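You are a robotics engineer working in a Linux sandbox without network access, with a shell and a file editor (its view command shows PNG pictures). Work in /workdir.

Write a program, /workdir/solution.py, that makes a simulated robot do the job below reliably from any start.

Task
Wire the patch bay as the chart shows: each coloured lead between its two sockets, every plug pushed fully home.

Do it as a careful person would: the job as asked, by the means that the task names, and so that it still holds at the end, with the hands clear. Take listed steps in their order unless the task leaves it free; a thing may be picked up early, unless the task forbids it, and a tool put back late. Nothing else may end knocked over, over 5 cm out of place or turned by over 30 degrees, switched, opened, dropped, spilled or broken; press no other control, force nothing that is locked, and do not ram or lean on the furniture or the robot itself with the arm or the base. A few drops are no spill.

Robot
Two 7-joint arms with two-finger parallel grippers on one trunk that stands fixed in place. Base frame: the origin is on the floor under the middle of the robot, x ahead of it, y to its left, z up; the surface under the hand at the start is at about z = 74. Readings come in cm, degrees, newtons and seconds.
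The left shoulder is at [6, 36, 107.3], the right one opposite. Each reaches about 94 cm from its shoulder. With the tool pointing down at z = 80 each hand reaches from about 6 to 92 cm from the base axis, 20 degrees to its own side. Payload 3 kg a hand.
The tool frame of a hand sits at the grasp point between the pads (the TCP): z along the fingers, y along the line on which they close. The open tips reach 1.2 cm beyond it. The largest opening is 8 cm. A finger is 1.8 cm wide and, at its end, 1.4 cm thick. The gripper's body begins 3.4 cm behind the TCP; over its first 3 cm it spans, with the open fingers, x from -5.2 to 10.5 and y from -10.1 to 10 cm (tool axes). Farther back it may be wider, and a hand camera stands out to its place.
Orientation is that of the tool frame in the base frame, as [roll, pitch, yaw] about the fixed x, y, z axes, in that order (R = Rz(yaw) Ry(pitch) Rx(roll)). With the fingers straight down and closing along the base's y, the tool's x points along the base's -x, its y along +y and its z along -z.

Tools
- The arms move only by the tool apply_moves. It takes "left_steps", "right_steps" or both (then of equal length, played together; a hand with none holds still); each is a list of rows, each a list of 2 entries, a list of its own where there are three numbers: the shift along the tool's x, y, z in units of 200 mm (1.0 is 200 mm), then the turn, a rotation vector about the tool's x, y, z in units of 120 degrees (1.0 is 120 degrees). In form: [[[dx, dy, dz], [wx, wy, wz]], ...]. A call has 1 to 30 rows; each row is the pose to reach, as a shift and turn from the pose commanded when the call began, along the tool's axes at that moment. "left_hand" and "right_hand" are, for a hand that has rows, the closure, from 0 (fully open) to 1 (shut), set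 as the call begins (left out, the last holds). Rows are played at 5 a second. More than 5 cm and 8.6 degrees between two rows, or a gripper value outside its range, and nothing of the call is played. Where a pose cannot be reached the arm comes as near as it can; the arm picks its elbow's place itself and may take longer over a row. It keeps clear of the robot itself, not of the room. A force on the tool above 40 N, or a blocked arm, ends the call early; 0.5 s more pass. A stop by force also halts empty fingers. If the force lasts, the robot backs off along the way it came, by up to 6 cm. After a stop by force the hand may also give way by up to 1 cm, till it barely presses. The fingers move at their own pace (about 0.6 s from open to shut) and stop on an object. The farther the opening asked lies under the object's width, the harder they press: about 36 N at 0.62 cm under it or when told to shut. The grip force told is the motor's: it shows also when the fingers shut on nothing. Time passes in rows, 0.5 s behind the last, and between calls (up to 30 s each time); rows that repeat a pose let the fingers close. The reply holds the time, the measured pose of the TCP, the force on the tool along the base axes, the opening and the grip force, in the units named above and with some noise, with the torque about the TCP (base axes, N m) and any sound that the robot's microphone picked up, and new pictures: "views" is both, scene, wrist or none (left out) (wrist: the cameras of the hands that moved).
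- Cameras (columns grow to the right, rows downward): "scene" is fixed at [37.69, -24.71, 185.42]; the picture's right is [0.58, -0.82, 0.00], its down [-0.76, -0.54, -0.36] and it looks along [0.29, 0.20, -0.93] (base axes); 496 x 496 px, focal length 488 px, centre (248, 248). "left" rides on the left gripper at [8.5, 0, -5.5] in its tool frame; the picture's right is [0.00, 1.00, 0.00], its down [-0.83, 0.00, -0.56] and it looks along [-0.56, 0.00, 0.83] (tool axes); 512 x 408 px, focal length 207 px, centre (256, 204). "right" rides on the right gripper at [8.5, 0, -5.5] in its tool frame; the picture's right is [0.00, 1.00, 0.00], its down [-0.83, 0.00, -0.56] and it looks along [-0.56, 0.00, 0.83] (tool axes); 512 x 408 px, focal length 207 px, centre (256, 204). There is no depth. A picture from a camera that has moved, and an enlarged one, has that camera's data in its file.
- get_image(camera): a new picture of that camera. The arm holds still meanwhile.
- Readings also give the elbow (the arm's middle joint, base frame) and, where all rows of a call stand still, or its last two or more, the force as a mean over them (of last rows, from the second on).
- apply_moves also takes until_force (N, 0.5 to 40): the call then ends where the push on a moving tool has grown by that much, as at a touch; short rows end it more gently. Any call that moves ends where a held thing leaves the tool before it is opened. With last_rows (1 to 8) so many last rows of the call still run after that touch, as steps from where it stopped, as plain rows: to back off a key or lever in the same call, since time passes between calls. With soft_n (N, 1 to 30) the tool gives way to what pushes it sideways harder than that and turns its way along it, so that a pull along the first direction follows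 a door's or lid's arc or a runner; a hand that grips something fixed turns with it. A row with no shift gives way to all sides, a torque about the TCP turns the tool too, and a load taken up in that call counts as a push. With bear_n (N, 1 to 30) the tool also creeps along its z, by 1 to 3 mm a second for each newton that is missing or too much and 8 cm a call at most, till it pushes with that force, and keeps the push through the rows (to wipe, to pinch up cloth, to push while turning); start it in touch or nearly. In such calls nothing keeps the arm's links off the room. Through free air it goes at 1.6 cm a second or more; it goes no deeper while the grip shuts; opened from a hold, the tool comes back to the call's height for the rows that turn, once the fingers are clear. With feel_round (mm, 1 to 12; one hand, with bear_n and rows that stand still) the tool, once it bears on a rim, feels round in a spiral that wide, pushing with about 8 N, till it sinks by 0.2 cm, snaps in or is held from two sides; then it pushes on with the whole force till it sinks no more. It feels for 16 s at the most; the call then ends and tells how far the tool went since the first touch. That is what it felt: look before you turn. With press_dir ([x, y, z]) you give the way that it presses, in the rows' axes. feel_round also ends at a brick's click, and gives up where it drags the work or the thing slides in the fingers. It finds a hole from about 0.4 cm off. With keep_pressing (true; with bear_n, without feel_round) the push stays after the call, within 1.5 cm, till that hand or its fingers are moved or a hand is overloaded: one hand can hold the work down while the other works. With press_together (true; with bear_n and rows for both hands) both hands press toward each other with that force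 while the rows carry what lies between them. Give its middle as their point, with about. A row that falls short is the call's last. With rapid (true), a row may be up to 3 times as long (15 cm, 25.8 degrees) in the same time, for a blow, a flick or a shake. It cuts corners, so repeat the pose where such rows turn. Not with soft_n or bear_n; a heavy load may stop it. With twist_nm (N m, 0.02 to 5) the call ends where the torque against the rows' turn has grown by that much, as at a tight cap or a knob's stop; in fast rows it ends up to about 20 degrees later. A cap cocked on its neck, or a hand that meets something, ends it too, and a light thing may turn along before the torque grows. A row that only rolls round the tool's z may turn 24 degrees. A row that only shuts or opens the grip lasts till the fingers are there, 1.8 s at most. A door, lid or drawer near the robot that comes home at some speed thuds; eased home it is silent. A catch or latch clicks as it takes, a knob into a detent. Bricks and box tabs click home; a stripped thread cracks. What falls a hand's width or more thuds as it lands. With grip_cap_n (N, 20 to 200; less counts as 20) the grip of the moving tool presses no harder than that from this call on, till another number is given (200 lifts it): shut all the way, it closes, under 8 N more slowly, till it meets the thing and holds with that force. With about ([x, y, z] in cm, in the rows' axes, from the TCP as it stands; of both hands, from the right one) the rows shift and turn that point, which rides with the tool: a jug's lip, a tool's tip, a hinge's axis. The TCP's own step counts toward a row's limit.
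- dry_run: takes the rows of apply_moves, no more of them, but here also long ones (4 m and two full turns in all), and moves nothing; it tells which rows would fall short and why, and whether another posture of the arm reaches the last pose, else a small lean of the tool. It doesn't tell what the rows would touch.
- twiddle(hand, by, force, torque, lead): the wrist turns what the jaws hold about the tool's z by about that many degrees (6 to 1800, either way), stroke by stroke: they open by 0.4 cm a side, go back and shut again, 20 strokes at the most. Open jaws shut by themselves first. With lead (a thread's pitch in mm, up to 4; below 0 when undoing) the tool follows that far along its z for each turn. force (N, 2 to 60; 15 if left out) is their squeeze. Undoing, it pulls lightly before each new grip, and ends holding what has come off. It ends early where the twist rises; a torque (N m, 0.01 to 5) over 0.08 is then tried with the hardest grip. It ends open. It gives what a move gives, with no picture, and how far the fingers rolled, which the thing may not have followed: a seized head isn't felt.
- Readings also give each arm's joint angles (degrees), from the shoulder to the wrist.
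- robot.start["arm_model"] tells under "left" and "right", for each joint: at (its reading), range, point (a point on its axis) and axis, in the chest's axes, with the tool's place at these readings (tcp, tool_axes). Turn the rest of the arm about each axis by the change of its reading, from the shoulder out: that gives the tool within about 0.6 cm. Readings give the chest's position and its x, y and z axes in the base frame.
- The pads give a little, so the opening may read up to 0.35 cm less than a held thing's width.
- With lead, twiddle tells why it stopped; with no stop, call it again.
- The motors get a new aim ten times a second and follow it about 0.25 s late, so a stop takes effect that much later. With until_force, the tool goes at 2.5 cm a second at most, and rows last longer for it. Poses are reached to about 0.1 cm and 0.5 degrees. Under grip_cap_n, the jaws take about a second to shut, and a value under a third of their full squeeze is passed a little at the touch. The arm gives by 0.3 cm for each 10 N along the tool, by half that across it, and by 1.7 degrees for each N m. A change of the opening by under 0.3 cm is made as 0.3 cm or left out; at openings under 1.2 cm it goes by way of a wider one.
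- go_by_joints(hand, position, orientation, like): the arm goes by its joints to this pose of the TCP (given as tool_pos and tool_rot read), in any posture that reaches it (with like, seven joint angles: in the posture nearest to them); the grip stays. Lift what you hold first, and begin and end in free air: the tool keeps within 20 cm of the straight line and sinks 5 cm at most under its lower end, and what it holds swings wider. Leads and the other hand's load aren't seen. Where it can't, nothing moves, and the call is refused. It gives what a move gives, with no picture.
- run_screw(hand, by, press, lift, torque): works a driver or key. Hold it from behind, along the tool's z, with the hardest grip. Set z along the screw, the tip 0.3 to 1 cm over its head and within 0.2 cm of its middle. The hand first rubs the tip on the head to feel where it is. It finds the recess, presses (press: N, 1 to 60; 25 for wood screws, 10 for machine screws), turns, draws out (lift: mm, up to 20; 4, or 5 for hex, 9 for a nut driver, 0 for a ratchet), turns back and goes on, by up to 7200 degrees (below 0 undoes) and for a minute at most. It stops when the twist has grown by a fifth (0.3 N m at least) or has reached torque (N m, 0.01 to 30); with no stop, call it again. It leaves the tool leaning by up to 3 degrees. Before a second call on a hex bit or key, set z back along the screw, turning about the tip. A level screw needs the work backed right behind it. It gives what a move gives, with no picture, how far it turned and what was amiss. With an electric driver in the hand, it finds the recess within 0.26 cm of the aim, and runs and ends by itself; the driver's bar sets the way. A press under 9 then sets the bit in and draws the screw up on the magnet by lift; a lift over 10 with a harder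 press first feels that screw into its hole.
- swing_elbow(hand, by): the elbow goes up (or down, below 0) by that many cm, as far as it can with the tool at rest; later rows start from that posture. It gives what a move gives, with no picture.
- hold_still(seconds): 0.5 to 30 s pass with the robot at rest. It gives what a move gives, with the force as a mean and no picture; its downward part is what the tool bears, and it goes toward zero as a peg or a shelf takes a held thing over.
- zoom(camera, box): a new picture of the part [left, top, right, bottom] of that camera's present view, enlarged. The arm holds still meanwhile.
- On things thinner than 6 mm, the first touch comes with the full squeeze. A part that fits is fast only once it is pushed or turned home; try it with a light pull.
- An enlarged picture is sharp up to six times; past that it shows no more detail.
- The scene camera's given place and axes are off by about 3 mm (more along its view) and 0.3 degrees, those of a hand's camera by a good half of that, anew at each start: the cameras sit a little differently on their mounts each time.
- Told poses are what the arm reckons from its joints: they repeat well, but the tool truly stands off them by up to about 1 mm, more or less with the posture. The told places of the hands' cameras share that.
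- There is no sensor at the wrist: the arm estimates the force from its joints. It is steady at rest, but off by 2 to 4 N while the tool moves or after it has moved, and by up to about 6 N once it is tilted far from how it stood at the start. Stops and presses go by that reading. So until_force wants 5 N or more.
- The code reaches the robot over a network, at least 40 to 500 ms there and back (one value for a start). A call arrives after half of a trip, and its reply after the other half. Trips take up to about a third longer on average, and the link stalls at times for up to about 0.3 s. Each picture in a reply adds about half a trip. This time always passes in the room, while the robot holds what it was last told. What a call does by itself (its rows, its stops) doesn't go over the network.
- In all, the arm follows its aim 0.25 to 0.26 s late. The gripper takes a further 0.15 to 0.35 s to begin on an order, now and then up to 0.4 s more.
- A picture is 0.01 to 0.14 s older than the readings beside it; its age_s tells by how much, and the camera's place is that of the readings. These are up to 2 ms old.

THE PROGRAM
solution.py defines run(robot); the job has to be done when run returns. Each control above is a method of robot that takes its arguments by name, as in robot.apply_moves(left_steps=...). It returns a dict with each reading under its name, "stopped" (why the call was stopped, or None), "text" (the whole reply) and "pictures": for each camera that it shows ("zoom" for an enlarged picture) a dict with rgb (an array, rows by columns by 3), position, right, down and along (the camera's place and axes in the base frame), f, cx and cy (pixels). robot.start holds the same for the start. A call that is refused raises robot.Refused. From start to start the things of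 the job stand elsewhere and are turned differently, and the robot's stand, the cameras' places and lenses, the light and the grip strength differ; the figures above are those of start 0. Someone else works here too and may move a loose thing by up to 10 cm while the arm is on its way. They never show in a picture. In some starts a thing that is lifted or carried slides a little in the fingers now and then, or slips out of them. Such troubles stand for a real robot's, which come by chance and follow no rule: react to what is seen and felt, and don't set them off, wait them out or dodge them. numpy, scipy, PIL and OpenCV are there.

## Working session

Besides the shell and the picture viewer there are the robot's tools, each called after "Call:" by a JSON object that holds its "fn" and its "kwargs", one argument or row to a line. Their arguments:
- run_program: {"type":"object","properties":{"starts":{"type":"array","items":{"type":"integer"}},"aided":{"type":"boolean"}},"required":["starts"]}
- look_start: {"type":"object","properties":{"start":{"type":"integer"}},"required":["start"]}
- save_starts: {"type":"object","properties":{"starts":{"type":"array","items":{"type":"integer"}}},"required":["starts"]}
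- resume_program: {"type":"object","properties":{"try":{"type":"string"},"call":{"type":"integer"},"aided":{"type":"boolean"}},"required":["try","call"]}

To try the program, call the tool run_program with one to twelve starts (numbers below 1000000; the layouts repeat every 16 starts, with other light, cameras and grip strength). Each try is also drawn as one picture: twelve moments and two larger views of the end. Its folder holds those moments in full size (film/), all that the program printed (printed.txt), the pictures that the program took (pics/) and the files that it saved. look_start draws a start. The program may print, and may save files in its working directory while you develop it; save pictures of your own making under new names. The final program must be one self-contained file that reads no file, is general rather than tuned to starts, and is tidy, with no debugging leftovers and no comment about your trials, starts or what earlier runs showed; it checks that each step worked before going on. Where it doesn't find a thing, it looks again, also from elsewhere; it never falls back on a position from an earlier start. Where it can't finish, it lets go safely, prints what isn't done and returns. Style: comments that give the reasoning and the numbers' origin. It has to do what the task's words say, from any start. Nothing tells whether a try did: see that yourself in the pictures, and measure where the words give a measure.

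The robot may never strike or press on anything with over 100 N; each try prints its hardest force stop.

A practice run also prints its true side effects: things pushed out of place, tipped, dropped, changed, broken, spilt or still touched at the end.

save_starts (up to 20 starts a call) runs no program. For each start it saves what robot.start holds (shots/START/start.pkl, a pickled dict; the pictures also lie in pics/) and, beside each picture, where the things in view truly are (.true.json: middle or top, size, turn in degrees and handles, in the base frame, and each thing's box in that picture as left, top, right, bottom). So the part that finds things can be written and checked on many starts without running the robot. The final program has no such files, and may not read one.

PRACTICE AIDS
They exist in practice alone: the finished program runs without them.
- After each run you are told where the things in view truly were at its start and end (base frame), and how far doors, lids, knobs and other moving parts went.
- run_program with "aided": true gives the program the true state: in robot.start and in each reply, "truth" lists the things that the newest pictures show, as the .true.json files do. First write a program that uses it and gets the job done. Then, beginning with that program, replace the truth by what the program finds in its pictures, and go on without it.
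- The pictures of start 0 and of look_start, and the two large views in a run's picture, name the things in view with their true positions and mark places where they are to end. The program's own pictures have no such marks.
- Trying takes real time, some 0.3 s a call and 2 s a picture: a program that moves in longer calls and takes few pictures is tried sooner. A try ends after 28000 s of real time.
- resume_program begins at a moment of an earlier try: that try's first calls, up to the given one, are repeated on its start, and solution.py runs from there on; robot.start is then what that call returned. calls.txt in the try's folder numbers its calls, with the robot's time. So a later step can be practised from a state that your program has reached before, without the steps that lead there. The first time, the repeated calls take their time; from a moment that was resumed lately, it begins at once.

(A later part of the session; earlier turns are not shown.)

View /workdir/v/scenes0.png

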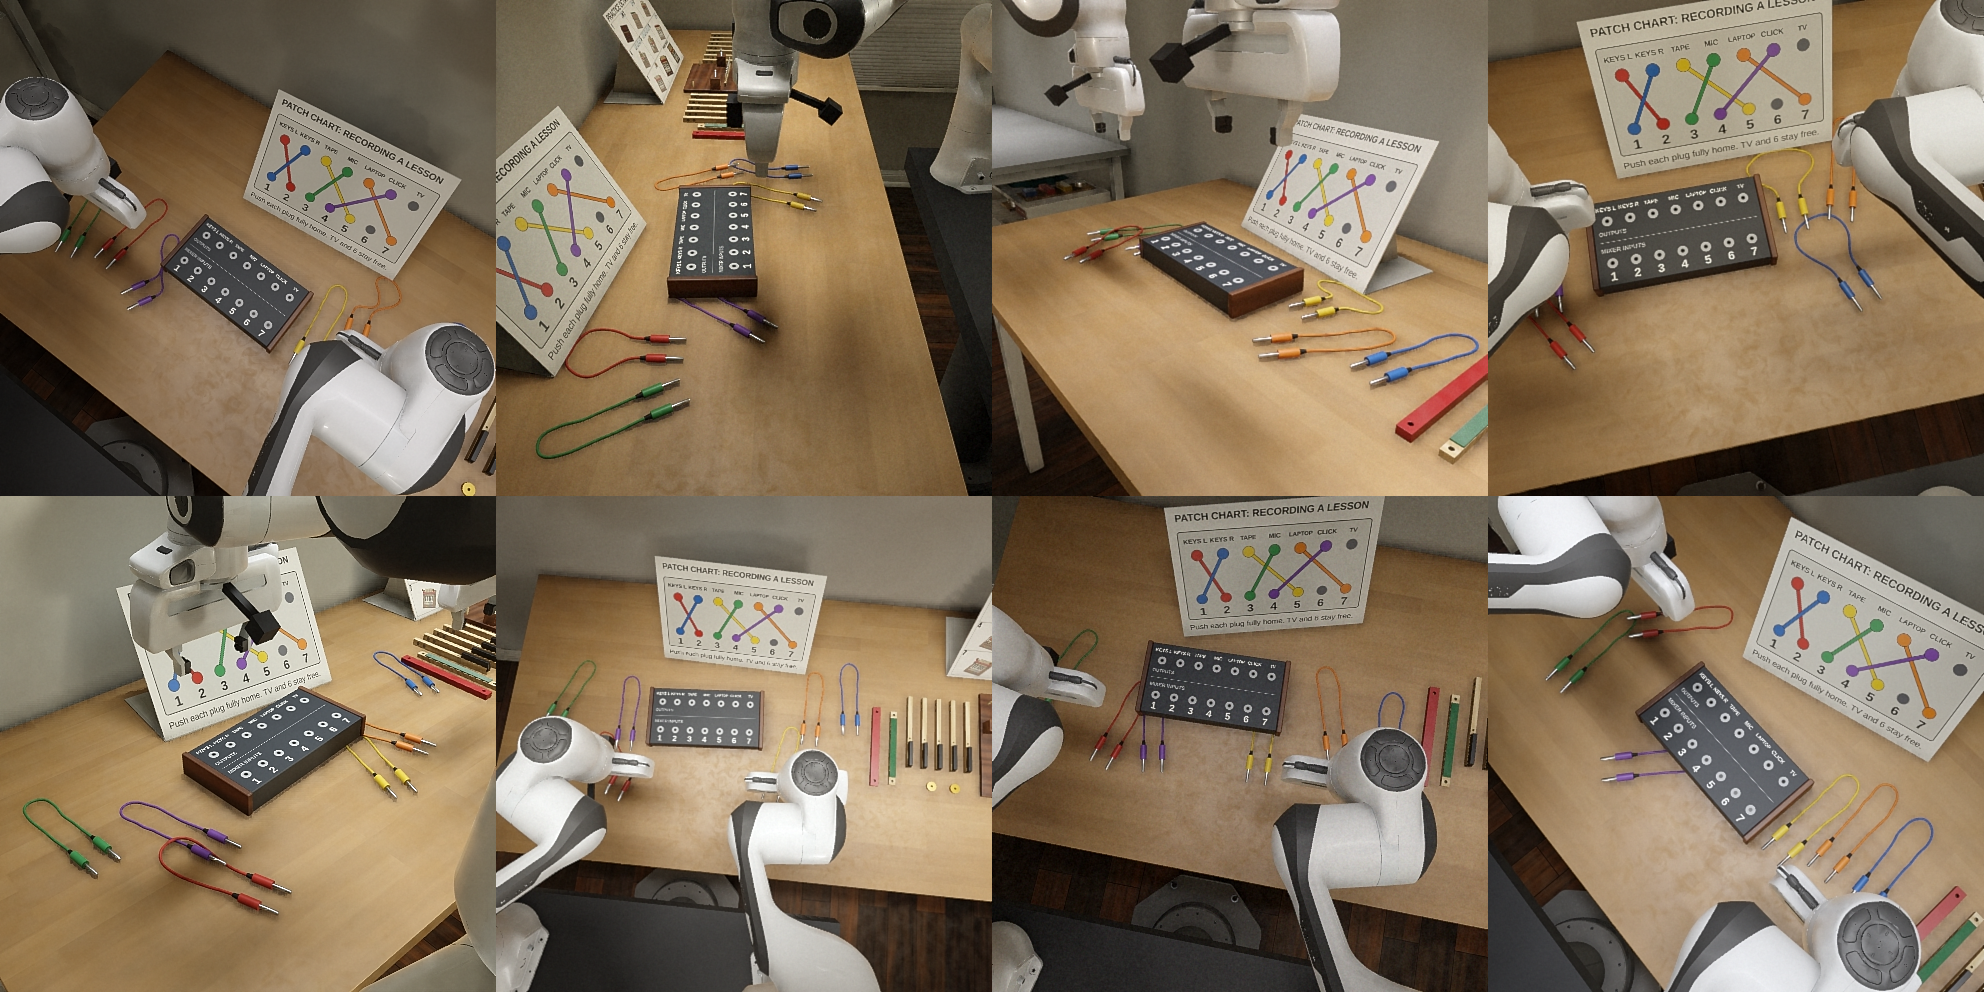

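View /workdir/v/scenes1.png

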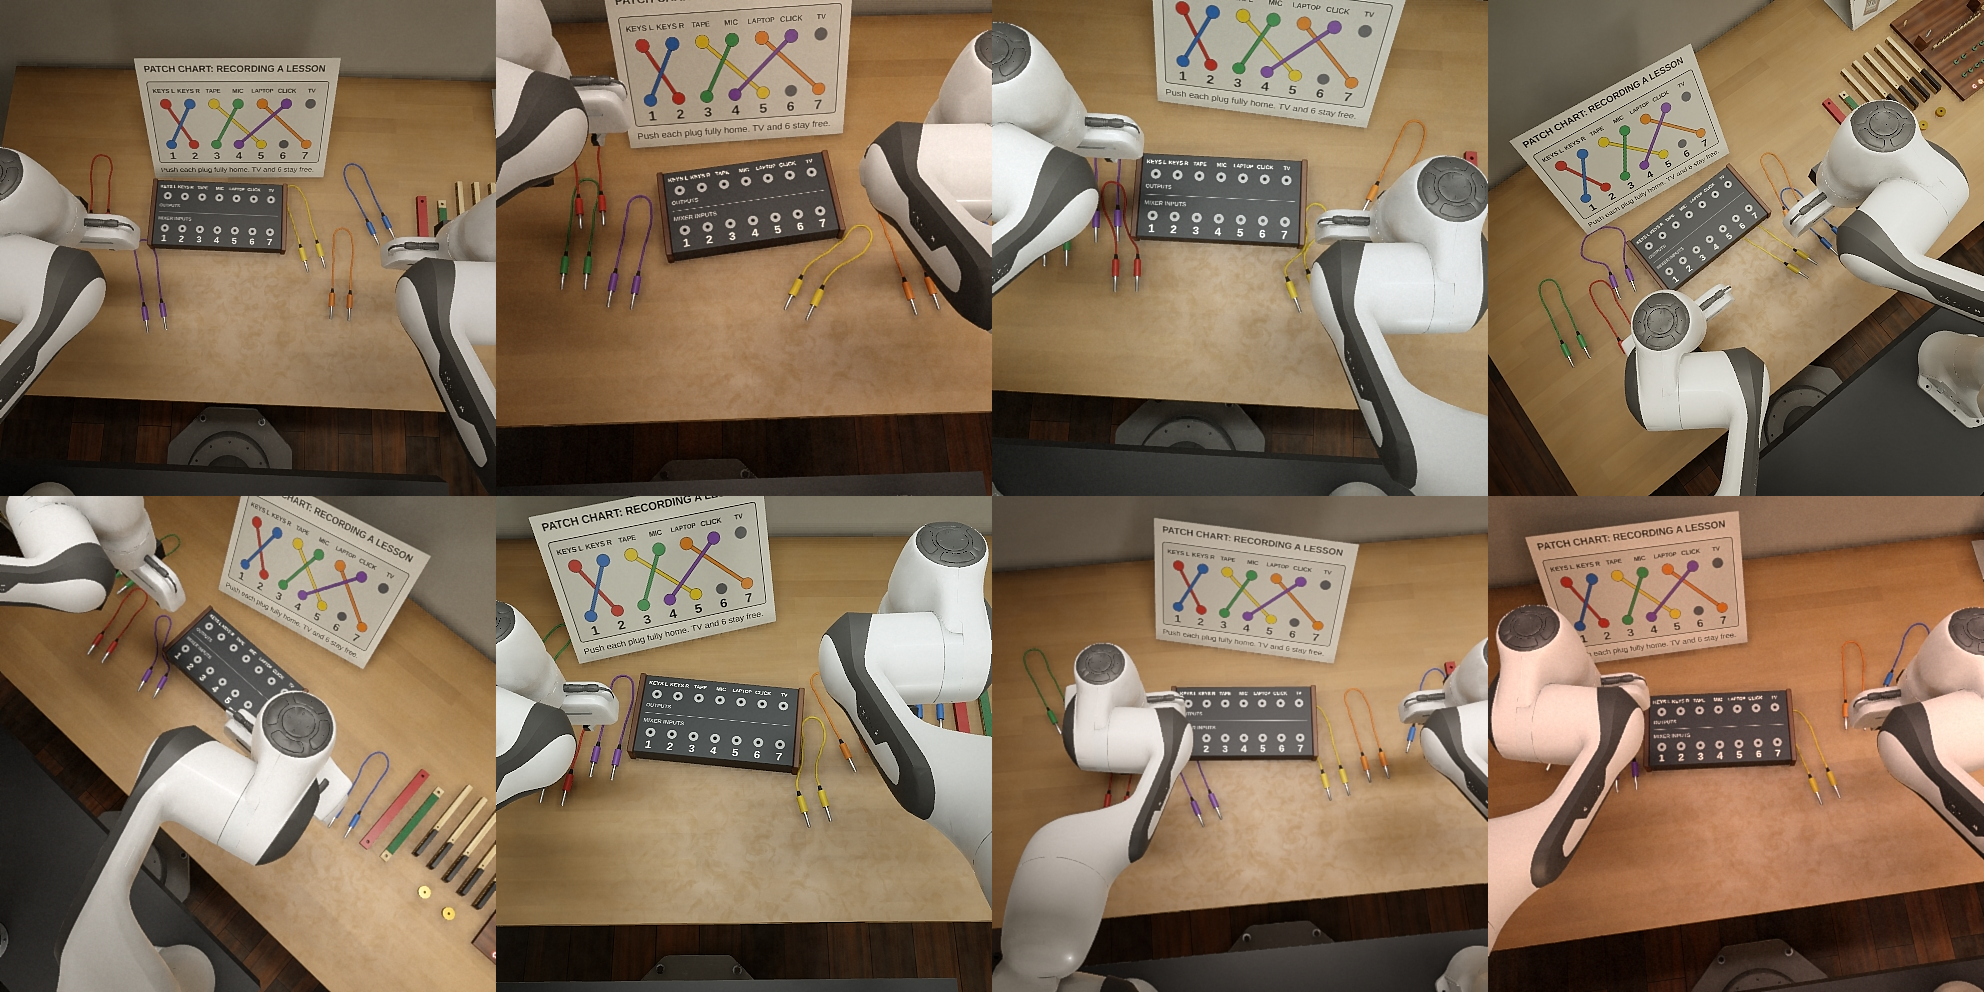

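```bash
cd /workdir; cat > summ.py <<'E'
import pickle,json,numpy as np
for i in range(16):
    d=pickle.load(open(f'shots/{i}/start.pkl','rb'))
    print('==',i,d['left_tool_pos'],d['left_tool_rot'],d['right_tool_pos'],d['right_tool_rot'],d['chest position'])
    print('  cams',{c:(p['rgb'].shape,p['f'],p['position'].tolist()) for c,p in d['pictures'].items()})
    seen={}
    for c in ['scene','left','right']:
        for t in json.load(open(f'shots/{i}/pics/000_{c}.true.json'))['things']:
            seen[(t['name'],tuple(t['centre']))]=t
    for k in sorted(seen):
        t=seen[k]
        if 'lead' in t['name']: continue
        print('   ',{a:b for a,b in t.items() if a not in('box',)})
E
python3 summ.py | cut -c1-260 | head -150
```

```text
== 0 [53.57, 17.88, 109.77] [-179.9, 0.0, -179.7] [54.68, -37.53, 109.96] [180.0, 0.0, 180.0] [0.0, 0.0, 107.3]
  cams {'scene': ((496, 496, 3), 487.5, [37.69, -24.71, 185.42]), 'right': ((408, 512, 3), 206.8, [46.19, -37.59, 115.56]), 'left': ((408, 512, 3), 206.8, [45.06, 17.89, 115.37])}
    {'name': 'blue plug', 'centre': [68.1, -45.0, 74.7], 'size': [1.4, 1.4, 7.3], 'yaw': 50.0, 'tilt': 90, 'foot_top_z': [74.0, 75.4]}
    {'name': 'blue plug', 'centre': [70.3, -41.4, 74.7], 'size': [1.4, 1.4, 7.3], 'yaw': -20.0, 'tilt': 90, 'foot_top_z': [74.0, 75.4]}
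    {'name': 'green plug', 'centre': [47.9, 38.5, 74.7], 'size': [1.4, 1.4, 7.3], 'yaw': 80.0, 'tilt': 90, 'foot_top_z': [74.0, 75.4]}
    {'name': 'green plug', 'centre': [48.8, 34.4, 74.7], 'size': [1.4, 1.4, 7.3], 'yaw': -66.0, 'tilt': 90, 'foot_top_z': [74.0, 75.4]}
    {'name': 'orange plug', 'centre': [69.1, -30.2, 74.7], 'size': [1.4, 1.4, 7.3], 'yaw': 97.0, 'tilt': 90, 'foot_top_z': [74.0, 75.4]}
    {'name': 'orange plug', 'centre': [70.1, -34.3, 74.7], 'size': [1.4, 1.4, 7.3], 'yaw': 98.0, 'tilt': 90, 'foot_top_z': [74.0, 75.4]}
    {'name': 'red plug', 'centre': [51.9, 24.5, 74.7], 'size': [1.4, 1.4, 7.3], 'yaw': -88.0, 'tilt': 90, 'foot_top_z': [74.0, 75.4]}
    {'name': 'red plug', 'centre': [52.3, 28.7, 74.7], 'size': [1.4, 1.4, 7.3], 'yaw': -66.0, 'tilt': 90, 'foot_top_z': [74.0, 75.4]}
    {'name': 'yellow plug', 'centre': [58.2, -23.5, 74.7], 'size': [1.4, 1.4, 7.3], 'yaw': 62.0, 'tilt': 90, 'foot_top_z': [74.0, 75.4]}
    {'name': 'yellow plug', 'centre': [58.5, -27.7, 74.7], 'size': [1.4, 1.4, 7.3], 'yaw': 83.0, 'tilt': 90, 'foot_top_z': [74.0, 75.4]}
== 1 [55.08, 12.84, 105.61] [-180.0, 0.0, 179.9] [57.4, -27.55, 104.43] [180.0, 0.0, 180.0] [0.01, -0.0, 107.31]
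  cams {'scene': ((496, 496, 3), 526.2, [54.12, 82.44, 144.22]), 'right': ((408, 512, 3), 206.8, [48.91, -27.52, 110.02]), 'left': ((408, 512, 3), 206.8, [46.58, 12.82, 111.18])}
    {'name': 'blue plug', 'centre': [46.7, -31.4, 74.7], 'size': [1.4, 1.4, 7.3], 'yaw': -76.0, 'tilt': 90, 'foot_top_z': [74.0, 75.4]}
    {'name': 'blue plug', 'centre': [47.5, -35.5, 74.7], 'size': [1.4, 1.4, 7.3], 'yaw': 95.0, 'tilt': 90, 'foot_top_z': [74.0, 75.4]}
    {'name': 'green plug', 'centre': [67.9, 37.0, 74.7], 'size': [1.4, 1.4, 7.3], 'yaw': 98.0, 'tilt': 90, 'foot_top_z': [74.0, 75.4]}
    {'name': 'green plug', 'centre': [70.1, 33.4, 74.7], 'size': [1.4, 1.4, 7.3], 'yaw': -48.0, 'tilt': 90, 'foot_top_z': [74.0, 75.4]}
    {'name': 'orange plug', 'centre': [63.7, -30.9, 74.7], 'size': [1.4, 1.4, 7.3], 'yaw': 89.0, 'tilt': 90, 'foot_top_z': [74.0, 75.4]}
    {'name': 'orange plug', 'centre': [65.5, -34.7, 74.7], 'size': [1.4, 1.4, 7.3], 'yaw': 63.0, 'tilt': 91, 'foot_top_z': [74.0, 75.5]}
    {'name': 'red plug', 'centre': [70.5, 27.5, 74.7], 'size': [1.4, 1.4, 7.3], 'yaw': -82.0, 'tilt': 90, 'foot_top_z': [74.0, 75.4]}
    {'name': 'red plug', 'centre': [70.6, 23.3, 74.7], 'size': [1.4, 1.4, 7.3], 'yaw': -76.0, 'tilt': 90, 'foot_top_z': [74.0, 75.4]}
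    {'name': 'yellow plug', 'centre': [44.7, -21.8, 74.7], 'size': [1.4, 1.4, 7.3], 'yaw': 48.0, 'tilt': 90, 'foot_top_z': [74.0, 75.4]}
    {'name': 'yellow plug', 'centre': [46.3, -17.9, 74.7], 'size': [1.4, 1.4, 7.3], 'yaw': 45.0, 'tilt': 90, 'foot_top_z': [74.0, 75.4]}
== 2 [55.88, 17.14, 101.98] [-180.0, 0.0, -180.0] [49.27, -29.24, 108.99] [180.0, 0.0, -180.0] [0.0, -0.01, 107.3]
  cams {'scene': ((496, 496, 3), 506.7, [14.26, -70.41, 117.85]), 'right': ((408, 512, 3), 206.8, [40.77, -29.27, 114.59]), 'left': ((408, 512, 3), 206.8, [47.39, 17.14, 107.53])}
    {'name': 'blue plug', 'centre': [66.4, -39.2, 74.7], 'size': [1.4, 1.4, 7.3], 'yaw': 67.0, 'tilt': 90, 'foot_top_z': [74.0, 75.4]}
    {'name': 'blue plug', 'centre': [67.3, -35.2, 74.7], 'size': [1.4, 1.4, 7.3], 'yaw': -20.0, 'tilt': 90, 'foot_top_z': [74.0, 75.4]}
    {'name': 'green plug', 'centre': [59.8, 33.1, 74.7], 'size': [1.4, 1.4, 7.3], 'yaw': -105.0, 'tilt': 90, 'foot_top_z': [74.0, 75.4]}
    {'name': 'green plug', 'centre': [60.8, 37.2, 74.7], 'size': [1.4, 1.4, 7.3], 'yaw': 12.0, 'tilt': 90, 'foot_top_z': [74.0, 75.4]}
    {'name': 'orange plug', 'centre': [58.7, -25.9, 74.7], 'size': [1.4, 1.4, 7.3], 'yaw': 50.0, 'tilt': 90, 'foot_top_z': [74.0, 75.4]}
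    {'name': 'orange plug', 'centre': [60.7, -22.2, 74.7], 'size': [1.4, 1.4, 7.3], 'yaw': 38.0, 'tilt': 90, 'foot_top_z': [74.0, 75.4]}
    {'name': 'red plug', 'centre': [50.7, 29.1, 74.7], 'size': [1.4, 1.4, 7.3], 'yaw': 114.0, 'tilt': 90, 'foot_top_z': [74.0, 75.4]}
    {'name': 'red plug', 'centre': [52.6, 25.4, 74.7], 'size': [1.4, 1.4, 7.3], 'yaw': 113.0, 'tilt': 90, 'foot_top_z': [73.9, 75.5]}
    {'name': 'yellow plug', 'centre': [71.7, -21.6, 74.7], 'size': [1.4, 1.4, 7.3], 'yaw': 65.0, 'tilt': 90, 'foot_top_z': [74.0, 75.4]}
    {'name': 'yellow plug', 'centre': [72.8, -17.5, 74.7], 'size': [1.4, 1.4, 7.3], 'yaw': -54.0, 'tilt': 90, 'foot_top_z': [74.0, 75.4]}
== 3 [55.44, 16.39, 104.69] [-180.0, 0.0, -180.0] [55.27, -34.58, 108.49] [-180.0, 0.0, -180.0] [-0.01, -0.01, 107.3]
  cams {'scene': ((496, 496, 3), 638.8, [19.78, -4.83, 183.32]), 'right': ((408, 512, 3), 206.8, [46.75, -34.63, 114.06]), 'left': ((408, 512, 3), 206.8, [46.94, 16.41, 110.25])}
    {'name': 'blue plug', 'centre': [46.7, -30.9, 74.7], 'size': [1.4, 1.4, 7.3], 'yaw': 24.0, 'tilt': 90, 'foot_top_z': [74.0, 75.4]}
    {'name': 'blue plug', 'centre': [48.2, -34.9, 74.7], 'size': [1.4, 1.4, 7.3], 'yaw': 103.0, 'tilt': 90, 'foot_top_z': [74.0, 75.4]}
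    {'name': 'green plug', 'centre': [67.4, 38.1, 74.7], 'size': [1.4, 1.4, 7.3], 'yaw': -99.0, 'tilt': 90, 'foot_top_z': [74.0, 75.4]}
    {'name': 'green plug', 'centre': [68.9, 42.0, 74.7], 'size': [1.4, 1.4, 7.3], 'yaw': 48.0, 'tilt': 90, 'foot_top_z': [74.0, 75.4]}
    {'name': 'orange plug', 'centre': [63.6, -35.9, 74.7], 'size': [1.4, 1.4, 7.3], 'yaw': 59.0, 'tilt': 90, 'foot_top_z': [74.0, 75.4]}
    {'name': 'orange plug', 'centre': [64.8, -31.9, 74.7], 'size': [1.4, 1.4, 7.3], 'yaw': 32.0, 'tilt': 91, 'foot_top_z': [74.0, 75.5]}
    {'name': 'red plug', 'centre': [46.3, 20.2, 74.7], 'size': [1.4, 1.4, 7.3], 'yaw': 120.0, 'tilt': 90, 'foot_top_z': [74.0, 75.4]}
    {'name': 'red plug', 'centre': [48.6, 16.7, 74.7], 'size': [1.4, 1.4, 7.3], 'yaw': 121.0, 'tilt': 90, 'foot_top_z': [74.0, 75.4]}
    {'name': 'yellow plug', 'centre': [63.9, -26.7, 74.7], 'size': [1.4, 1.4, 7.3], 'yaw': 62.0, 'tilt': 91, 'foot_top_z': [74.0, 75.5]}
    {'name': 'yellow plug', 'centre': [64.0, -22.5, 74.7], 'size': [1.4, 1.4, 7.3], 'yaw': -18.0, 'tilt': 90, 'foot_top_z': [74.0, 75.4]}
== 4 [55.48, 19.53, 107.92] [180.0, 0.0, -179.9] [50.35, -32.66, 99.76] [-180.0, 0.0, 180.0] [0.0, -0.01, 107.3]
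  cams {'scene': ((496, 496, 3), 606.5, [-0.11, 59.83, 143.08]), 'right': ((408, 512, 3), 206.8, [41.8, -32.64, 105.36]), 'left': ((408, 512, 3), 206.8, [46.99, 19.48, 113.46])}
    {'name': 'blue plug', 'centre': [64.5, -46.3, 74.7], 'size': [1.4, 1.4, 7.3], 'yaw': 62.0, 'tilt': 90, 'foot_top_z': [74.0, 75.4]}
    {'name': 'blue plug', 'centre': [66.2, -42.4, 74.7], 'size': [1.4, 1.4, 7.3], 'yaw': 49.0, 'tilt': 90, 'foot_top_z': [74.0, 75.4]}
    {'name': 'green plug', 'centre': [66.0, 37.8, 74.7], 'size': [1.4, 1.4, 7.3], 'yaw': 75.0, 'tilt': 90, 'foot_top_z': [74.0, 75.4]}
    {'name': 'green plug', 'centre': [66.6, 33.7, 74.7], 'size': [1.4, 1.4, 7.3], 'yaw': -71.0, 'tilt': 90, 'foot_top_z': [74.0, 75.4]}
    {'name': 'orange plug', 'centre': [52.5, -23.4, 74.7], 'size': [1.4, 1.4, 7.3], 'yaw': -155.0, 'tilt': 88, 'foot_top_z': [73.9, 75.6]}
    {'name': 'orange plug', 'centre': [53.1, -26.8, 74.7], 'size': [1.4, 1.4, 7.3], 'yaw': -73.0, 'tilt': 90, 'foot_top_z': [74.0, 75.4]}
    {'name': 'red plug', 'centre': [43.2, 23.1, 74.7], 'size': [1.4, 1.4, 7.3], 'yaw': 109.0, 'tilt': 90, 'foot_top_z': [74.0, 75.4]}
    {'name': 'red plug', 'centre': [44.7, 19.2, 74.7], 'size': [1.4, 1.4, 7.3], 'yaw': -60.0, 'tilt': 90, 'foot_top_z': [74.0, 75.4]}
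    {'name': 'yellow plug', 'centre': [46.9, -15.0, 74.7], 'size': [1.4, 1.4, 7.3], 'yaw': 69.0, 'tilt': 90, 'foot_top_z': [73.9, 75.5]}
    {'name': 'yellow plug', 'centre': [48.2, -11.0, 74.7], 'size': [1.4, 1.4, 7.3], 'yaw': -106.0, 'tilt': 90, 'foot_top_z': [74.0, 75.4]}
== 5 [47.97, 7.1, 104.69] [180.0, 0.0, -180.0] [47.51, -31.21, 101.02] [180.0, 0.0, -180.0] [-0.0, -0.0, 107.31]
  cams {'scene': ((496, 496, 3), 407.4, [38.87, -21.29, 189.01]), 'right': ((408, 512, 3), 206.8, [39.05, -31.22, 106.56]), 'left': ((408, 512, 3), 206.8, [39.45, 7.1, 110.27])}
    {'name': 'blue plug', 'centre': [70.6, -47.2, 74.7], 'size': [1.4, 1.4, 7.3], 'yaw': 14.0, 'tilt': 90, 'foot_top_z': [74.0, 75.4]}
    {'name': 'blue plug', 'centre': [70.8, -51.4, 74.7], 'size': [1.4, 1.4, 7.3], 'yaw': 84.0, 'tilt': 90, 'foot_top_z': [74.0, 75.4]}
    {'name': 'green plug', 'centre': [64.1, 33.6, 74.7], 'size': [1.4, 1.4, 7.3], 'yaw': -101.0, 'tilt': 90, 'foot_top_z': [74.0, 75.4]}
    {'name': 'green plug', 'centre': [65.7, 37.5, 74.7], 'size': [1.4, 1.4, 7.3], 'yaw': 46.0, 'tilt': 90, 'foot_top_z': [74.0, 75.4]}
    {'name': 'orange plug', 'centre': [66.4, -40.1, 74.7], 'size': [1.4, 1.4, 7.3], 'yaw': 76.0, 'tilt': 90, 'foot_top_z': [74.0, 75.4]}
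    {'name': 'orange plug', 'centre': [66.6, -35.9, 74.7], 'size': [1.4, 1.4, 7.3], 'yaw': 55.0, 'tilt': 90, 'foot_top_z': [74.0, 75.4]}
    {'name': 'red plug', 'centre': [45.7, 12.6, 74.7], 'size': [1.4, 1.4, 7.3], 'yaw': 59.0, 'tilt': 90, 'foot_top_z': [74.0, 75.4]}
    {'name': 'red plug', 'centre': [47.3, 16.5, 74.7], 'size': [1.4, 1.4, 7.3], 'yaw': -105.0, 'tilt': 90, 'foot_top_z': [74.0, 75.4]}
    {'name': 'yellow plug', 'centre': [49.1, -30.9, 74.7], 'size': [1.4, 1.4, 7.3], 'yaw': 64.0, 'tilt': 90, 'foot_top_z': [74.0, 75.4]}
    {'name': 'yellow plug', 'centre': [50.2, -26.8, 74.7], 'size': [1.4, 1.4, 7.3], 'yaw': 43.0, 'tilt': 90, 'foot_top_z': [74.0, 75.4]}
== 6 [57.26, 25.57, 106.04] [-180.0, 0.0, 179.9] [51.2, -23.75, 105.61] [180.0, 0.1, 179.9] [0.0, 0.01, 107.32]
  cams {'scene': ((496, 496, 3), 505.0, [40.97, -9.6, 186.01]), 'right': ((408, 512, 3), 206.8, [42.66, -23.77, 111.17]), 'left': ((408, 512, 3), 206.8, [48.77, 25.6, 111.59])}
    {'name': 'blue plug', 'centre': [60.0, -39.8, 74.7], 'size': [1.4, 1.4, 7.3], 'yaw': 80.0, 'tilt': 90, 'foot_top_z': [74.0, 75.4]}
    {'name': 'blue plug', 'centre': [60.0, -35.6, 74.7], 'size': [1.4, 1.4, 7.3], 'yaw': 9.0, 'tilt': 90, 'foot_top_z': [74.0, 75.4]}
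    {'name': 'green plug', 'centre': [62.1, 39.6, 74.7], 'size': [1.4, 1.4, 7.3], 'yaw': -103.0, 'tilt': 90, 'foot_top_z': [74.0, 75.4]}
    {'name': 'green plug', 'centre': [63.8, 43.4, 74.7], 'size': [1.4, 1.4, 7.3], 'yaw': 43.0, 'tilt': 90, 'foot_top_z': [74.0, 75.4]}
    {'name': 'orange plug', 'centre': [62.9, -24.6, 74.7], 'size': [1.4, 1.4, 7.3], 'yaw': 73.0, 'tilt': 90, 'foot_top_z': [74.0, 75.4]}
    {'name': 'orange plug', 'centre': [64.1, -28.7, 74.7], 'size': [1.4, 1.4, 7.3], 'yaw': 95.0, 'tilt': 90, 'foot_top_z': [74.0, 75.4]}
    {'name': 'red plug', 'centre': [52.3, 21.9, 74.7], 'size': [1.4, 1.4, 7.3], 'yaw': -105.0, 'tilt': 90, 'foot_top_z': [74.0, 75.4]}
    {'name': 'red plug', 'centre': [53.5, 25.8, 74.7], 'size': [1.4, 1.4, 7.3], 'yaw': 58.0, 'tilt': 90, 'foot_top_z': [74.0, 75.4]}
    {'name': 'yellow plug', 'centre': [55.4, -8.3, 74.7], 'size': [1.4, 1.4, 7.3], 'yaw': -70.0, 'tilt': 90, 'foot_top_z': [74.0, 75.4]}
    {'name': 'yellow plug', 'centre': [55.5, -12.5, 74.7], 'size': [1.4, 1.4, 7.3], 'yaw': 63.0, 'tilt': 90, 'foot_top_z': [74.0, 75.4]}
== 7 [64.1, 25.99, 104.9] [-180.0, -0.1, 179.9] [50.03, -28.24, 101.83] [-180.0, 0.0, -180.0] [-0.0, -0.01, 107.29]
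  cams {'scene': ((496, 496, 3), 562.3, [42.64, -19.55, 178.6]), 'right': ((408, 512, 3), 206.8, [41.5, -28.28, 107.45]), 'left': ((408, 512, 3), 206.8, [55.64, 25.99, 110.47])}
    {'name': 'blue plug', 'centre': [62.5, -29.1, 74.7], 'size': [1.4, 1.4, 7.3], 'yaw': 17.0, 'tilt': 90, 'foot_top_z': [74.0, 75.4]}
    {'name': 'blue plug', 'centre': [62.9, -33.3, 74.7], 'size': [1.4, 1.4, 7.3], 'yaw': 87.0, 'tilt': 90, 'foot_top_z': [74.0, 75.4]}
    {'name': 'green plug', 'centre': [47.8, 41.6, 74.7], 'size': [1.4, 1.4, 7.3], 'yaw': 72.0, 'tilt': 90, 'foot_top_z': [74.0, 75.4]}
    {'name': 'green plug', 'centre': [48.4, 37.4, 74.7], 'size': [1.4, 1.4, 7.3], 'yaw': -58.0, 'tilt': 90, 'foot_top_z': [74.0, 75.4]}
    {'name': 'orange plug', 'centre': [62.0, -20.1, 74.7], 'size': [1.4, 1.4, 7.3], 'yaw': 62.0, 'tilt': 90, 'foot_top_z': [74.0, 75.4]}
    {'name': 'orange plug', 'centre': [62.3, -24.3, 74.7], 'size': [1.4, 1.4, 7.3], 'yaw': 83.0, 'tilt': 90, 'foot_top_z': [74.0, 75.4]}
    {'name': 'red plug', 'centre': [65.8, 35.9, 74.7], 'size': [1.4, 1.4, 7.3], 'yaw': -113.0, 'tilt': 90, 'foot_top_z': [74.0, 75.4]}
    {'name': 'red plug', 'centre': [68.1, 39.5, 74.7], 'size': [1.4, 1.4, 7.3], 'yaw': 13.0, 'tilt': 91, 'foot_top_z': [74.0, 75.5]}
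    {'name': 'yellow plug', 'centre': [57.8, -16.9, 74.7], 'size': [1.4, 1.4, 7.3], 'yaw': 79.0, 'tilt': 90, 'foot_top_z': [74.0, 75.4]}
    {'name': 'yellow plug', 'centre': [57.8, -12.7, 74.7], 'size': [1.4, 1.4, 7.3], 'yaw': 73.0, 'tilt': 90, 'foot_top_z': [74.0, 75.4]}
== 8 [57.72, 21.98, 109.48] [180.0, 0.0, -180.0] [56.55, -35.28, 107.86] [-180.0, 0.0, 180.0] [0.01, -0.0, 107.29]
  cams {'scene': ((496, 496, 3), 454.1, [40.38, -5.3, 180.82]), 'right': ((408, 512, 3), 206.8, [48.04, -35.31, 113.45]), 'left': ((408, 512, 3), 206.8, [49.22, 22.02, 115.07])}
    {'name': 'blue plug', 'centre': [71.6, -34.4, 74.7], 'size': [1.4, 1.4, 7.3], 'yaw': 34.0, 'tilt': 90, 'foot_top_z': [74.0, 75.4]}
    {'name': 'blue plug', 'centre': [73.3, -38.3, 74.7], 'size': [1.4, 1.4, 7.3], 'yaw': 104.0, 'tilt': 90, 'foot_top_z': [74.0, 75.4]}
    {'name': 'green plug', 'centre': [49.7, 38.4, 74.7], 'size': [1.4, 1.4, 7.3], 'yaw': 87.0, 'tilt': 90, 'foot_top_z': [74.0, 75.4]}
    {'name': 'green plug', 'centre': [51.0, 34.5, 74.7], 'size': [1.4, 1.4, 7.3], 'yaw': -59.0, 'tilt': 90, 'foot_top_z': [74.0, 75.4]}
    {'name': 'orange plug', 'centre': [53.4, -28.5, 74.7], 'size': [1.4, 1.4, 7.3], 'yaw': 75.0, 'tilt': 90, 'foot_top_z': [74.0, 75.4]}
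    {'name': 'orange plug', 'centre': [53.7, -24.3, 74.7], 'size': [1.4, 1.4, 7.3], 'yaw': 54.0, 'tilt': 90, 'foot_top_z': [74.0, 75.4]}
    {'name': 'red plug', 'centre': [70.9, 34.3, 74.7], 'size': [1.4, 1.4, 7.3], 'yaw': -55.0, 'tilt': 90, 'foot_top_z': [74.0, 75.4]}
    {'name': 'red plug', 'centre': [71.3, 30.1, 74.7], 'size': [1.4, 1.4, 7.3], 'yaw': -77.0, 'tilt': 90, 'foot_top_z': [74.0, 75.4]}
    {'name': 'yellow plug', 'centre': [64.4, -17.8, 74.7], 'size': [1.4, 1.4, 7.3], 'yaw': 105.0, 'tilt': 90, 'foot_top_z': [74.0, 75.4]}
    {'name': 'yellow plug', 'centre': [65.6, -21.8, 74.7], 'size': [1.4, 1.4, 7.3], 'yaw': 104.0, 'tilt': 90, 'foot_top_z': [74.0, 75.4]}
== 9 [59.1, 12.21, 108.66] [-180.0, 0.0, 180.0] [52.0, -36.84, 104.7] [180.0, 0.0, -180.0] [0.01, -0.0, 107.28]
  cams {'scene': ((496, 496, 3), 610.0, [14.74, -10.89, 179.24]), 'right': ((408, 512, 3), 206.8, [43.52, -36.9, 110.29]), 'left': ((408, 512, 3), 206.8, [50.6, 12.25, 114.23])}
    {'name': 'blue plug', 'centre': [56.3, -53.2, 74.7], 'size': [1.4, 1.4, 7.3], 'yaw': 20.0, 'tilt': 90, 'foot_top_z': [74.0, 75.4]}
    {'name': 'blue plug', 'centre': [57.0, -57.3, 74.7], 'size': [1.4, 1.4, 7.3], 'yaw': 90.0, 'tilt': 90, 'foot_top_z': [74.0, 75.4]}
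    {'name': 'green plug', 'centre': [52.4, 16.5, 74.7], 'size': [1.4, 1.4, 7.3], 'yaw': 63.0, 'tilt': 90, 'foot_top_z': [74.0, 75.4]}
    {'name': 'green plug', 'centre': [52.5, 20.7, 74.7], 'size': [1.4, 1.4, 7.3], 'yaw': 53.0, 'tilt': 90, 'foot_top_z': [74.0, 75.4]}
    {'name': 'orange plug', 'centre': [45.8, -41.3, 74.7], 'size': [1.4, 1.4, 7.3], 'yaw': 69.0, 'tilt': 90, 'foot_top_z': [74.0, 75.4]}
    {'name': 'orange plug', 'centre': [46.7, -45.4, 74.7], 'size': [1.4, 1.4, 7.3], 'yaw': 90.0, 'tilt': 90, 'foot_top_z': [74.0, 75.4]}
    {'name': 'red plug', 'centre': [64.2, 18.7, 74.7], 'size': [1.4, 1.4, 7.3], 'yaw': -170.0, 'tilt': 89, 'foot_top_z': [73.9, 75.5]}
    {'name': 'red plug', 'centre': [64.8, 14.4, 74.7], 'size': [1.4, 1.4, 7.3], 'yaw': -66.0, 'tilt': 90, 'foot_top_z': [74.0, 75.4]}
    {'name': 'yellow plug', 'centre': [45.1, -24.2, 74.7], 'size': [1.4, 1.4, 7.3], 'yaw': 55.0, 'tilt': 90, 'foot_top_z': [74.0, 75.4]}
    {'name': 'yellow plug', 'centre': [47.2, -20.6, 74.7], 'size': [1.4, 1.4, 7.3], 'yaw': -26.0, 'tilt': 90, 'foot_top_z': [74.0, 75.4]}
== 10 [61.85, 11.24, 105.18] [-180.0, 0.0, 180.0] [52.3, -32.47, 101.39] [180.0, 0.0, -180.0] [0.0, 0.03, 107.3]
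  cams {'scene': ((496, 496, 3), 567.4, [36.91, -13.01, 182.05]), 'right': ((408, 512, 3), 206.8, [43.8, -32.5, 106.95]), 'left': ((408, 512, 3), 206.8, [53.36, 11.27, 110.73])}
    {'name': 'blue plug', 'centre': [46.6, -42.1, 74.7], 'size': [1.4, 1.4, 7.3], 'yaw': 75.0, 'tilt': 90, 'foot_top_z': [74.0, 75.4]}
    {'name': 'blue plug', 'centre': [47.1, -37.9, 74.7], 'size': [1.4, 1.4, 7.3], 'yaw': 23.0, 'tilt': 90, 'foot_top_z': [74.0, 75.4]}
    {'name': 'green plug', 'centre': [52.7, 25.1, 74.7], 'size': [1.4, 1.4, 7.3], 'yaw': 72.0, 'tilt': 90, 'foot_top_z': [74.0, 75.4]}
    {'name': 'green plug', 'centre': [53.0, 20.9, 74.7], 'size': [1.4, 1.4, 7.3], 'yaw': -74.0, 'tilt': 90, 'foot_top_z': [74.0, 75.4]}
    {'name': 'orange plug', 'centre': [64.1, -40.8, 74.7], 'size': [1.4, 1.4, 7.3], 'yaw': 3.0, 'tilt': 91, 'foot_top_z': [74.0, 75.5]}
    {'name': 'orange plug', 'centre': [65.9, -37.0, 74.7], 'size': [1.4, 1.4, 7.3], 'yaw': 40.0, 'tilt': 90, 'foot_top_z': [74.0, 75.4]}
    {'name': 'red plug', 'centre': [48.5, 11.1, 74.7], 'size': [1.4, 1.4, 7.3], 'yaw': 87.0, 'tilt': 90, 'foot_top_z': [74.0, 75.4]}
    {'name': 'red plug', 'centre': [48.8, 7.0, 74.7], 'size': [1.4, 1.4, 7.3], 'yaw': 93.0, 'tilt': 90, 'foot_top_z': [73.9, 75.5]}
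    {'name': 'yellow plug', 'centre': [46.2, -22.8, 74.7], 'size': [1.4, 1.4, 7.3], 'yaw': -4.0, 'tilt': 90, 'foot_top_z': [74.0, 75.4]}
    {'name': 'yellow plug', 'centre': [47.9, -26.6, 74.7], 'size': [1.4, 1.4, 7.3], 'yaw': 107.0, 'tilt': 90, 'foot_top_z': [74.0, 75.4]}
== 11 [47.96, 7.02, 100.2] [180.0, 0.0, 179.9] [49.36, -26.07, 108.4] [180.0, 0.0, 179.9] [-0.01, 0.0, 107.29]
  cams {'scene': ((496, 496, 3), 434.7, [40.61, 1.5, 180.52]), 'right': ((408, 512, 3), 206.8, [40.84, -26.11, 114.0]), 'left': ((408, 512, 3), 206.8, [39.48, 7.08, 105.78])}
    {'name': 'blue plug', 'centre': [44.9, -31.4, 74.7], 'size': [1.4, 1.4, 7.3], 'yaw': 71.0, 'tilt': 90, 'foot_top_z': [74.0, 75.4]}
    {'name': 'blue plug', 'centre': [45.3, -35.6, 74.7], 'size': [1.4, 1.4, 7.3], 'yaw': 74.0, 'tilt': 90, 'foot_top_z': [74.0, 75.4]}
    {'name': 'green plug', 'centre': [62.1, 30.5, 74.7], 'size': [1.4, 1.4, 7.3], 'yaw': -87.0, 'tilt': 90, 'foot_top_z': [74.0, 75.4]}
    {'name': 'green plug', 'centre': [62.7, 34.7, 74.7], 'size': [1.4, 1.4, 7.3], 'yaw': 60.0, 'tilt': 90, 'foot_top_z': [74.0, 75.4]}
    {'name': 'orange plug', 'centre': [55.2, -32.1, 74.7], 'size': [1.4, 1.4, 7.3], 'yaw': 140.0, 'tilt': 88, 'foot_top_z': [73.9, 75.6]}
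    {'name': 'orange plug', 'centre': [56.4, -27.9, 74.7], 'size': [1.4, 1.4, 7.3], 'yaw': 71.0, 'tilt': 90, 'foot_top_z': [74.0, 75.4]}
    {'name': 'red plug', 'centre': [54.7, 19.2, 74.7], 'size': [1.4, 1.4, 7.3], 'yaw': -83.0, 'tilt': 90, 'foot_top_z': [74.0, 75.4]}
    {'name': 'red plug', 'centre': [54.9, 23.3, 74.7], 'size': [1.4, 1.4, 7.3], 'yaw': -59.0, 'tilt': 90, 'foot_top_z': [74.0, 75.4]}
    {'name': 'yellow plug', 'centre': [45.0, -21.1, 74.7], 'size': [1.4, 1.4, 7.3], 'yaw': -20.0, 'tilt': 90, 'foot_top_z': [74.0, 75.4]}
    {'name': 'yellow plug', 'centre': [46.3, -25.1, 74.7], 'size': [1.4, 1.4, 7.3], 'yaw': 96.0, 'tilt': 90, 'foot_top_z': [74.0, 75.4]}
== 12 [56.76, 16.93, 105.97] [180.0, 0.0, -180.0] [46.68, -24.46, 110.49] [-180.0, 0.1, -180.0] [-0.01, -0.0, 107.31]
  cams {'scene': ((496, 496, 3), 463.4, [34.62, -29.13, 180.38]), 'right': ((408, 512, 3), 206.8, [38.22, -24.49, 116.11]), 'left': ((408, 512, 3), 206.8, [48.25, 16.99, 111.57])}
    {'name': 'blue plug', 'centre': [54.7, -37.6, 74.7], 'size': [1.4, 1.4, 7.3], 'yaw': 20.0, 'tilt': 90, 'foot_top_z': [74.0, 75.4]}
    {'name': 'blue plug', 'centre': [55.4, -41.8, 74.7], 'size': [1.4, 1.4, 7.3], 'yaw': 90.0, 'tilt': 90, 'foot_top_z': [74.0, 75.4]}
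    {'name': 'green plug', 'centre': [63.4, 39.4, 74.7], 'size': [1.4, 1.4, 7.3], 'yaw': -81.0, 'tilt': 90, 'foot_top_z': [74.0, 75.4]}
    {'name': 'green plug', 'centre': [63.6, 43.6, 74.7], 'size': [1.4, 1.4, 7.3], 'yaw': 62.0, 'tilt': 90, 'foot_top_z': [74.0, 75.4]}
```

Call:
{"fn": "look_start", "kwargs": {
  "start": 4
}}

```text
time: 0.0
left_tool_pos: [55.48, 19.53, 107.92]
left_tool_rot: [180.0, 0.0, -179.9]
left_force: [0.0, 0.0, 0.0]
left_moment: [0.0, 0.0, 0.0]
left_gripper_width: 8.0
left_grasp_force: 0.0
left_joint angles: [13.2, -4.8, 5.1, 123.0, 0.5, 61.8, 18.1]
left_elbow: [11.21, 34.01, 139.5]
right_tool_pos: [50.35, -32.66, 99.76]
right_tool_rot: [-180.0, 0.0, 180.0]
right_force: [0.0, 0.0, 0.0]
right_moment: [0.0, 0.0, 0.0]
right_gripper_width: 8.0
right_grasp_force: 0.0
right_joint angles: [-0.1, -11.9, 4.4, 143.7, 1.2, 48.3, 3.4]
right_elbow: [7.48, -35.4, 139.89]
chest position: [0.0, -0.01, 107.3]
chest axes: [[1.0, 0.0, 0.0], [0.0, 1.0, 0.0], [0.0, 0.0, 1.0]]
pictures: runs/002_start4/pics/000_scene.png, runs/002_start4/pics/000_right.png, runs/002_start4/pics/000_left.png
```

```bash
cd /workdir; python3 -c "
import pickle,numpy as np
from PIL import Image
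for k in range(2):
  rows=[]
  for r in range(4):
    row=[]
    for j in range(2):
      p=pickle.load(open(f'shots/{k*8+r*2+j}/start.pkl','rb'))['pictures']
      row+= [p['left']['rgb'][::-1,::-1],p['right']['rgb'][::-1,::-1]]
    rows.append(np.hstack(row))
  Image.fromarray(np.vstack(rows)).save(f'v/wr{k}.png')
p=pickle.load(open(f'shots/4/start.pkl','rb'))['pictures']
Image.fromarray(p['scene']['rgb']).resize((1488,1488),Image.BICUBIC).save('v/a.png')
"; python3 - <<'E'
import json
for i in range(16):
    seen={}
    for c in ['scene','left','right']:
        for t in json.load(open(f'/workdir/shots/{i}/pics/000_{c}.true.json'))['things']:
            seen[(t['name'],tuple(t['centre']))]=t
    print(i,sorted(set(k[0] for k in seen)))
E
```

```text
0 ['blue patch lead', 'blue plug', 'green patch lead', 'green plug', 'orange patch lead', 'orange plug', 'purple patch lead', 'red patch lead', 'red plug', 'yellow patch lead', 'yellow plug']
1 ['blue patch lead', 'blue plug', 'green patch lead', 'green plug', 'orange patch lead', 'orange plug', 'purple patch lead', 'red patch lead', 'red plug', 'yellow patch lead', 'yellow plug']
2 ['blue patch lead', 'blue plug', 'green patch lead', 'green plug', 'orange patch lead', 'orange plug', 'purple patch lead', 'red patch lead', 'red plug', 'yellow patch lead', 'yellow plug']
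3 ['blue patch lead', 'blue plug', 'green patch lead', 'green plug', 'orange patch lead', 'orange plug', 'purple patch lead', 'red patch lead', 'red plug', 'yellow patch lead', 'yellow plug']
4 ['blue patch lead', 'blue plug', 'green patch lead', 'green plug', 'orange patch lead', 'orange plug', 'purple patch lead', 'red patch lead', 'red plug', 'yellow patch lead', 'yellow plug']
5 ['blue patch lead', 'blue plug', 'green patch lead', 'green plug', 'orange patch lead', 'orange plug', 'purple patch lead', 'red patch lead', 'red plug', 'yellow patch lead', 'yellow plug']
6 ['blue patch lead', 'blue plug', 'green patch lead', 'green plug', 'orange patch lead', 'orange plug', 'purple patch lead', 'red patch lead', 'red plug', 'yellow patch lead', 'yellow plug']
7 ['blue patch lead', 'blue plug', 'green patch lead', 'green plug', 'orange patch lead', 'orange plug', 'purple patch lead', 'red patch lead', 'red plug', 'yellow patch lead', 'yellow plug']
8 ['blue patch lead', 'blue plug', 'green patch lead', 'green plug', 'orange patch lead', 'orange plug', 'purple patch lead', 'red patch lead', 'red plug', 'yellow patch lead', 'yellow plug']
9 ['blue patch lead', 'blue plug', 'green patch lead', 'green plug', 'orange patch lead', 'orange plug', 'purple patch lead', 'red patch lead', 'red plug', 'yellow patch lead', 'yellow plug']
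10 ['blue patch lead', 'blue plug', 'green patch lead', 'green plug', 'orange patch lead', 'orange plug', 'purple patch lead', 'red patch lead', 'red plug', 'yellow patch lead', 'yellow plug']
11 ['blue patch lead', 'blue plug', 'green patch lead', 'green plug', 'orange patch lead', 'orange plug', 'purple patch lead', 'red patch lead', 'red plug', 'yellow patch lead', 'yellow plug']
12 ['blue patch lead', 'blue plug', 'green patch lead', 'green plug', 'orange patch lead', 'orange plug', 'purple patch lead', 'red patch lead', 'red plug', 'yellow patch lead', 'yellow plug']
13 ['blue patch lead', 'blue plug', 'green patch lead', 'green plug', 'orange patch lead', 'orange plug', 'purple patch lead', 'red patch lead', 'red plug', 'yellow patch lead', 'yellow plug']
14 ['blue patch lead', 'blue plug', 'green patch lead', 'green plug', 'orange patch lead', 'orange plug', 'purple patch lead', 'red patch lead', 'red plug', 'yellow patch lead', 'yellow plug']
15 ['blue patch lead', 'blue plug', 'green patch lead', 'green plug', 'orange patch lead', 'orange plug', 'purple patch lead', 'red patch lead', 'red plug', 'yellow patch lead', 'yellow plug']
```

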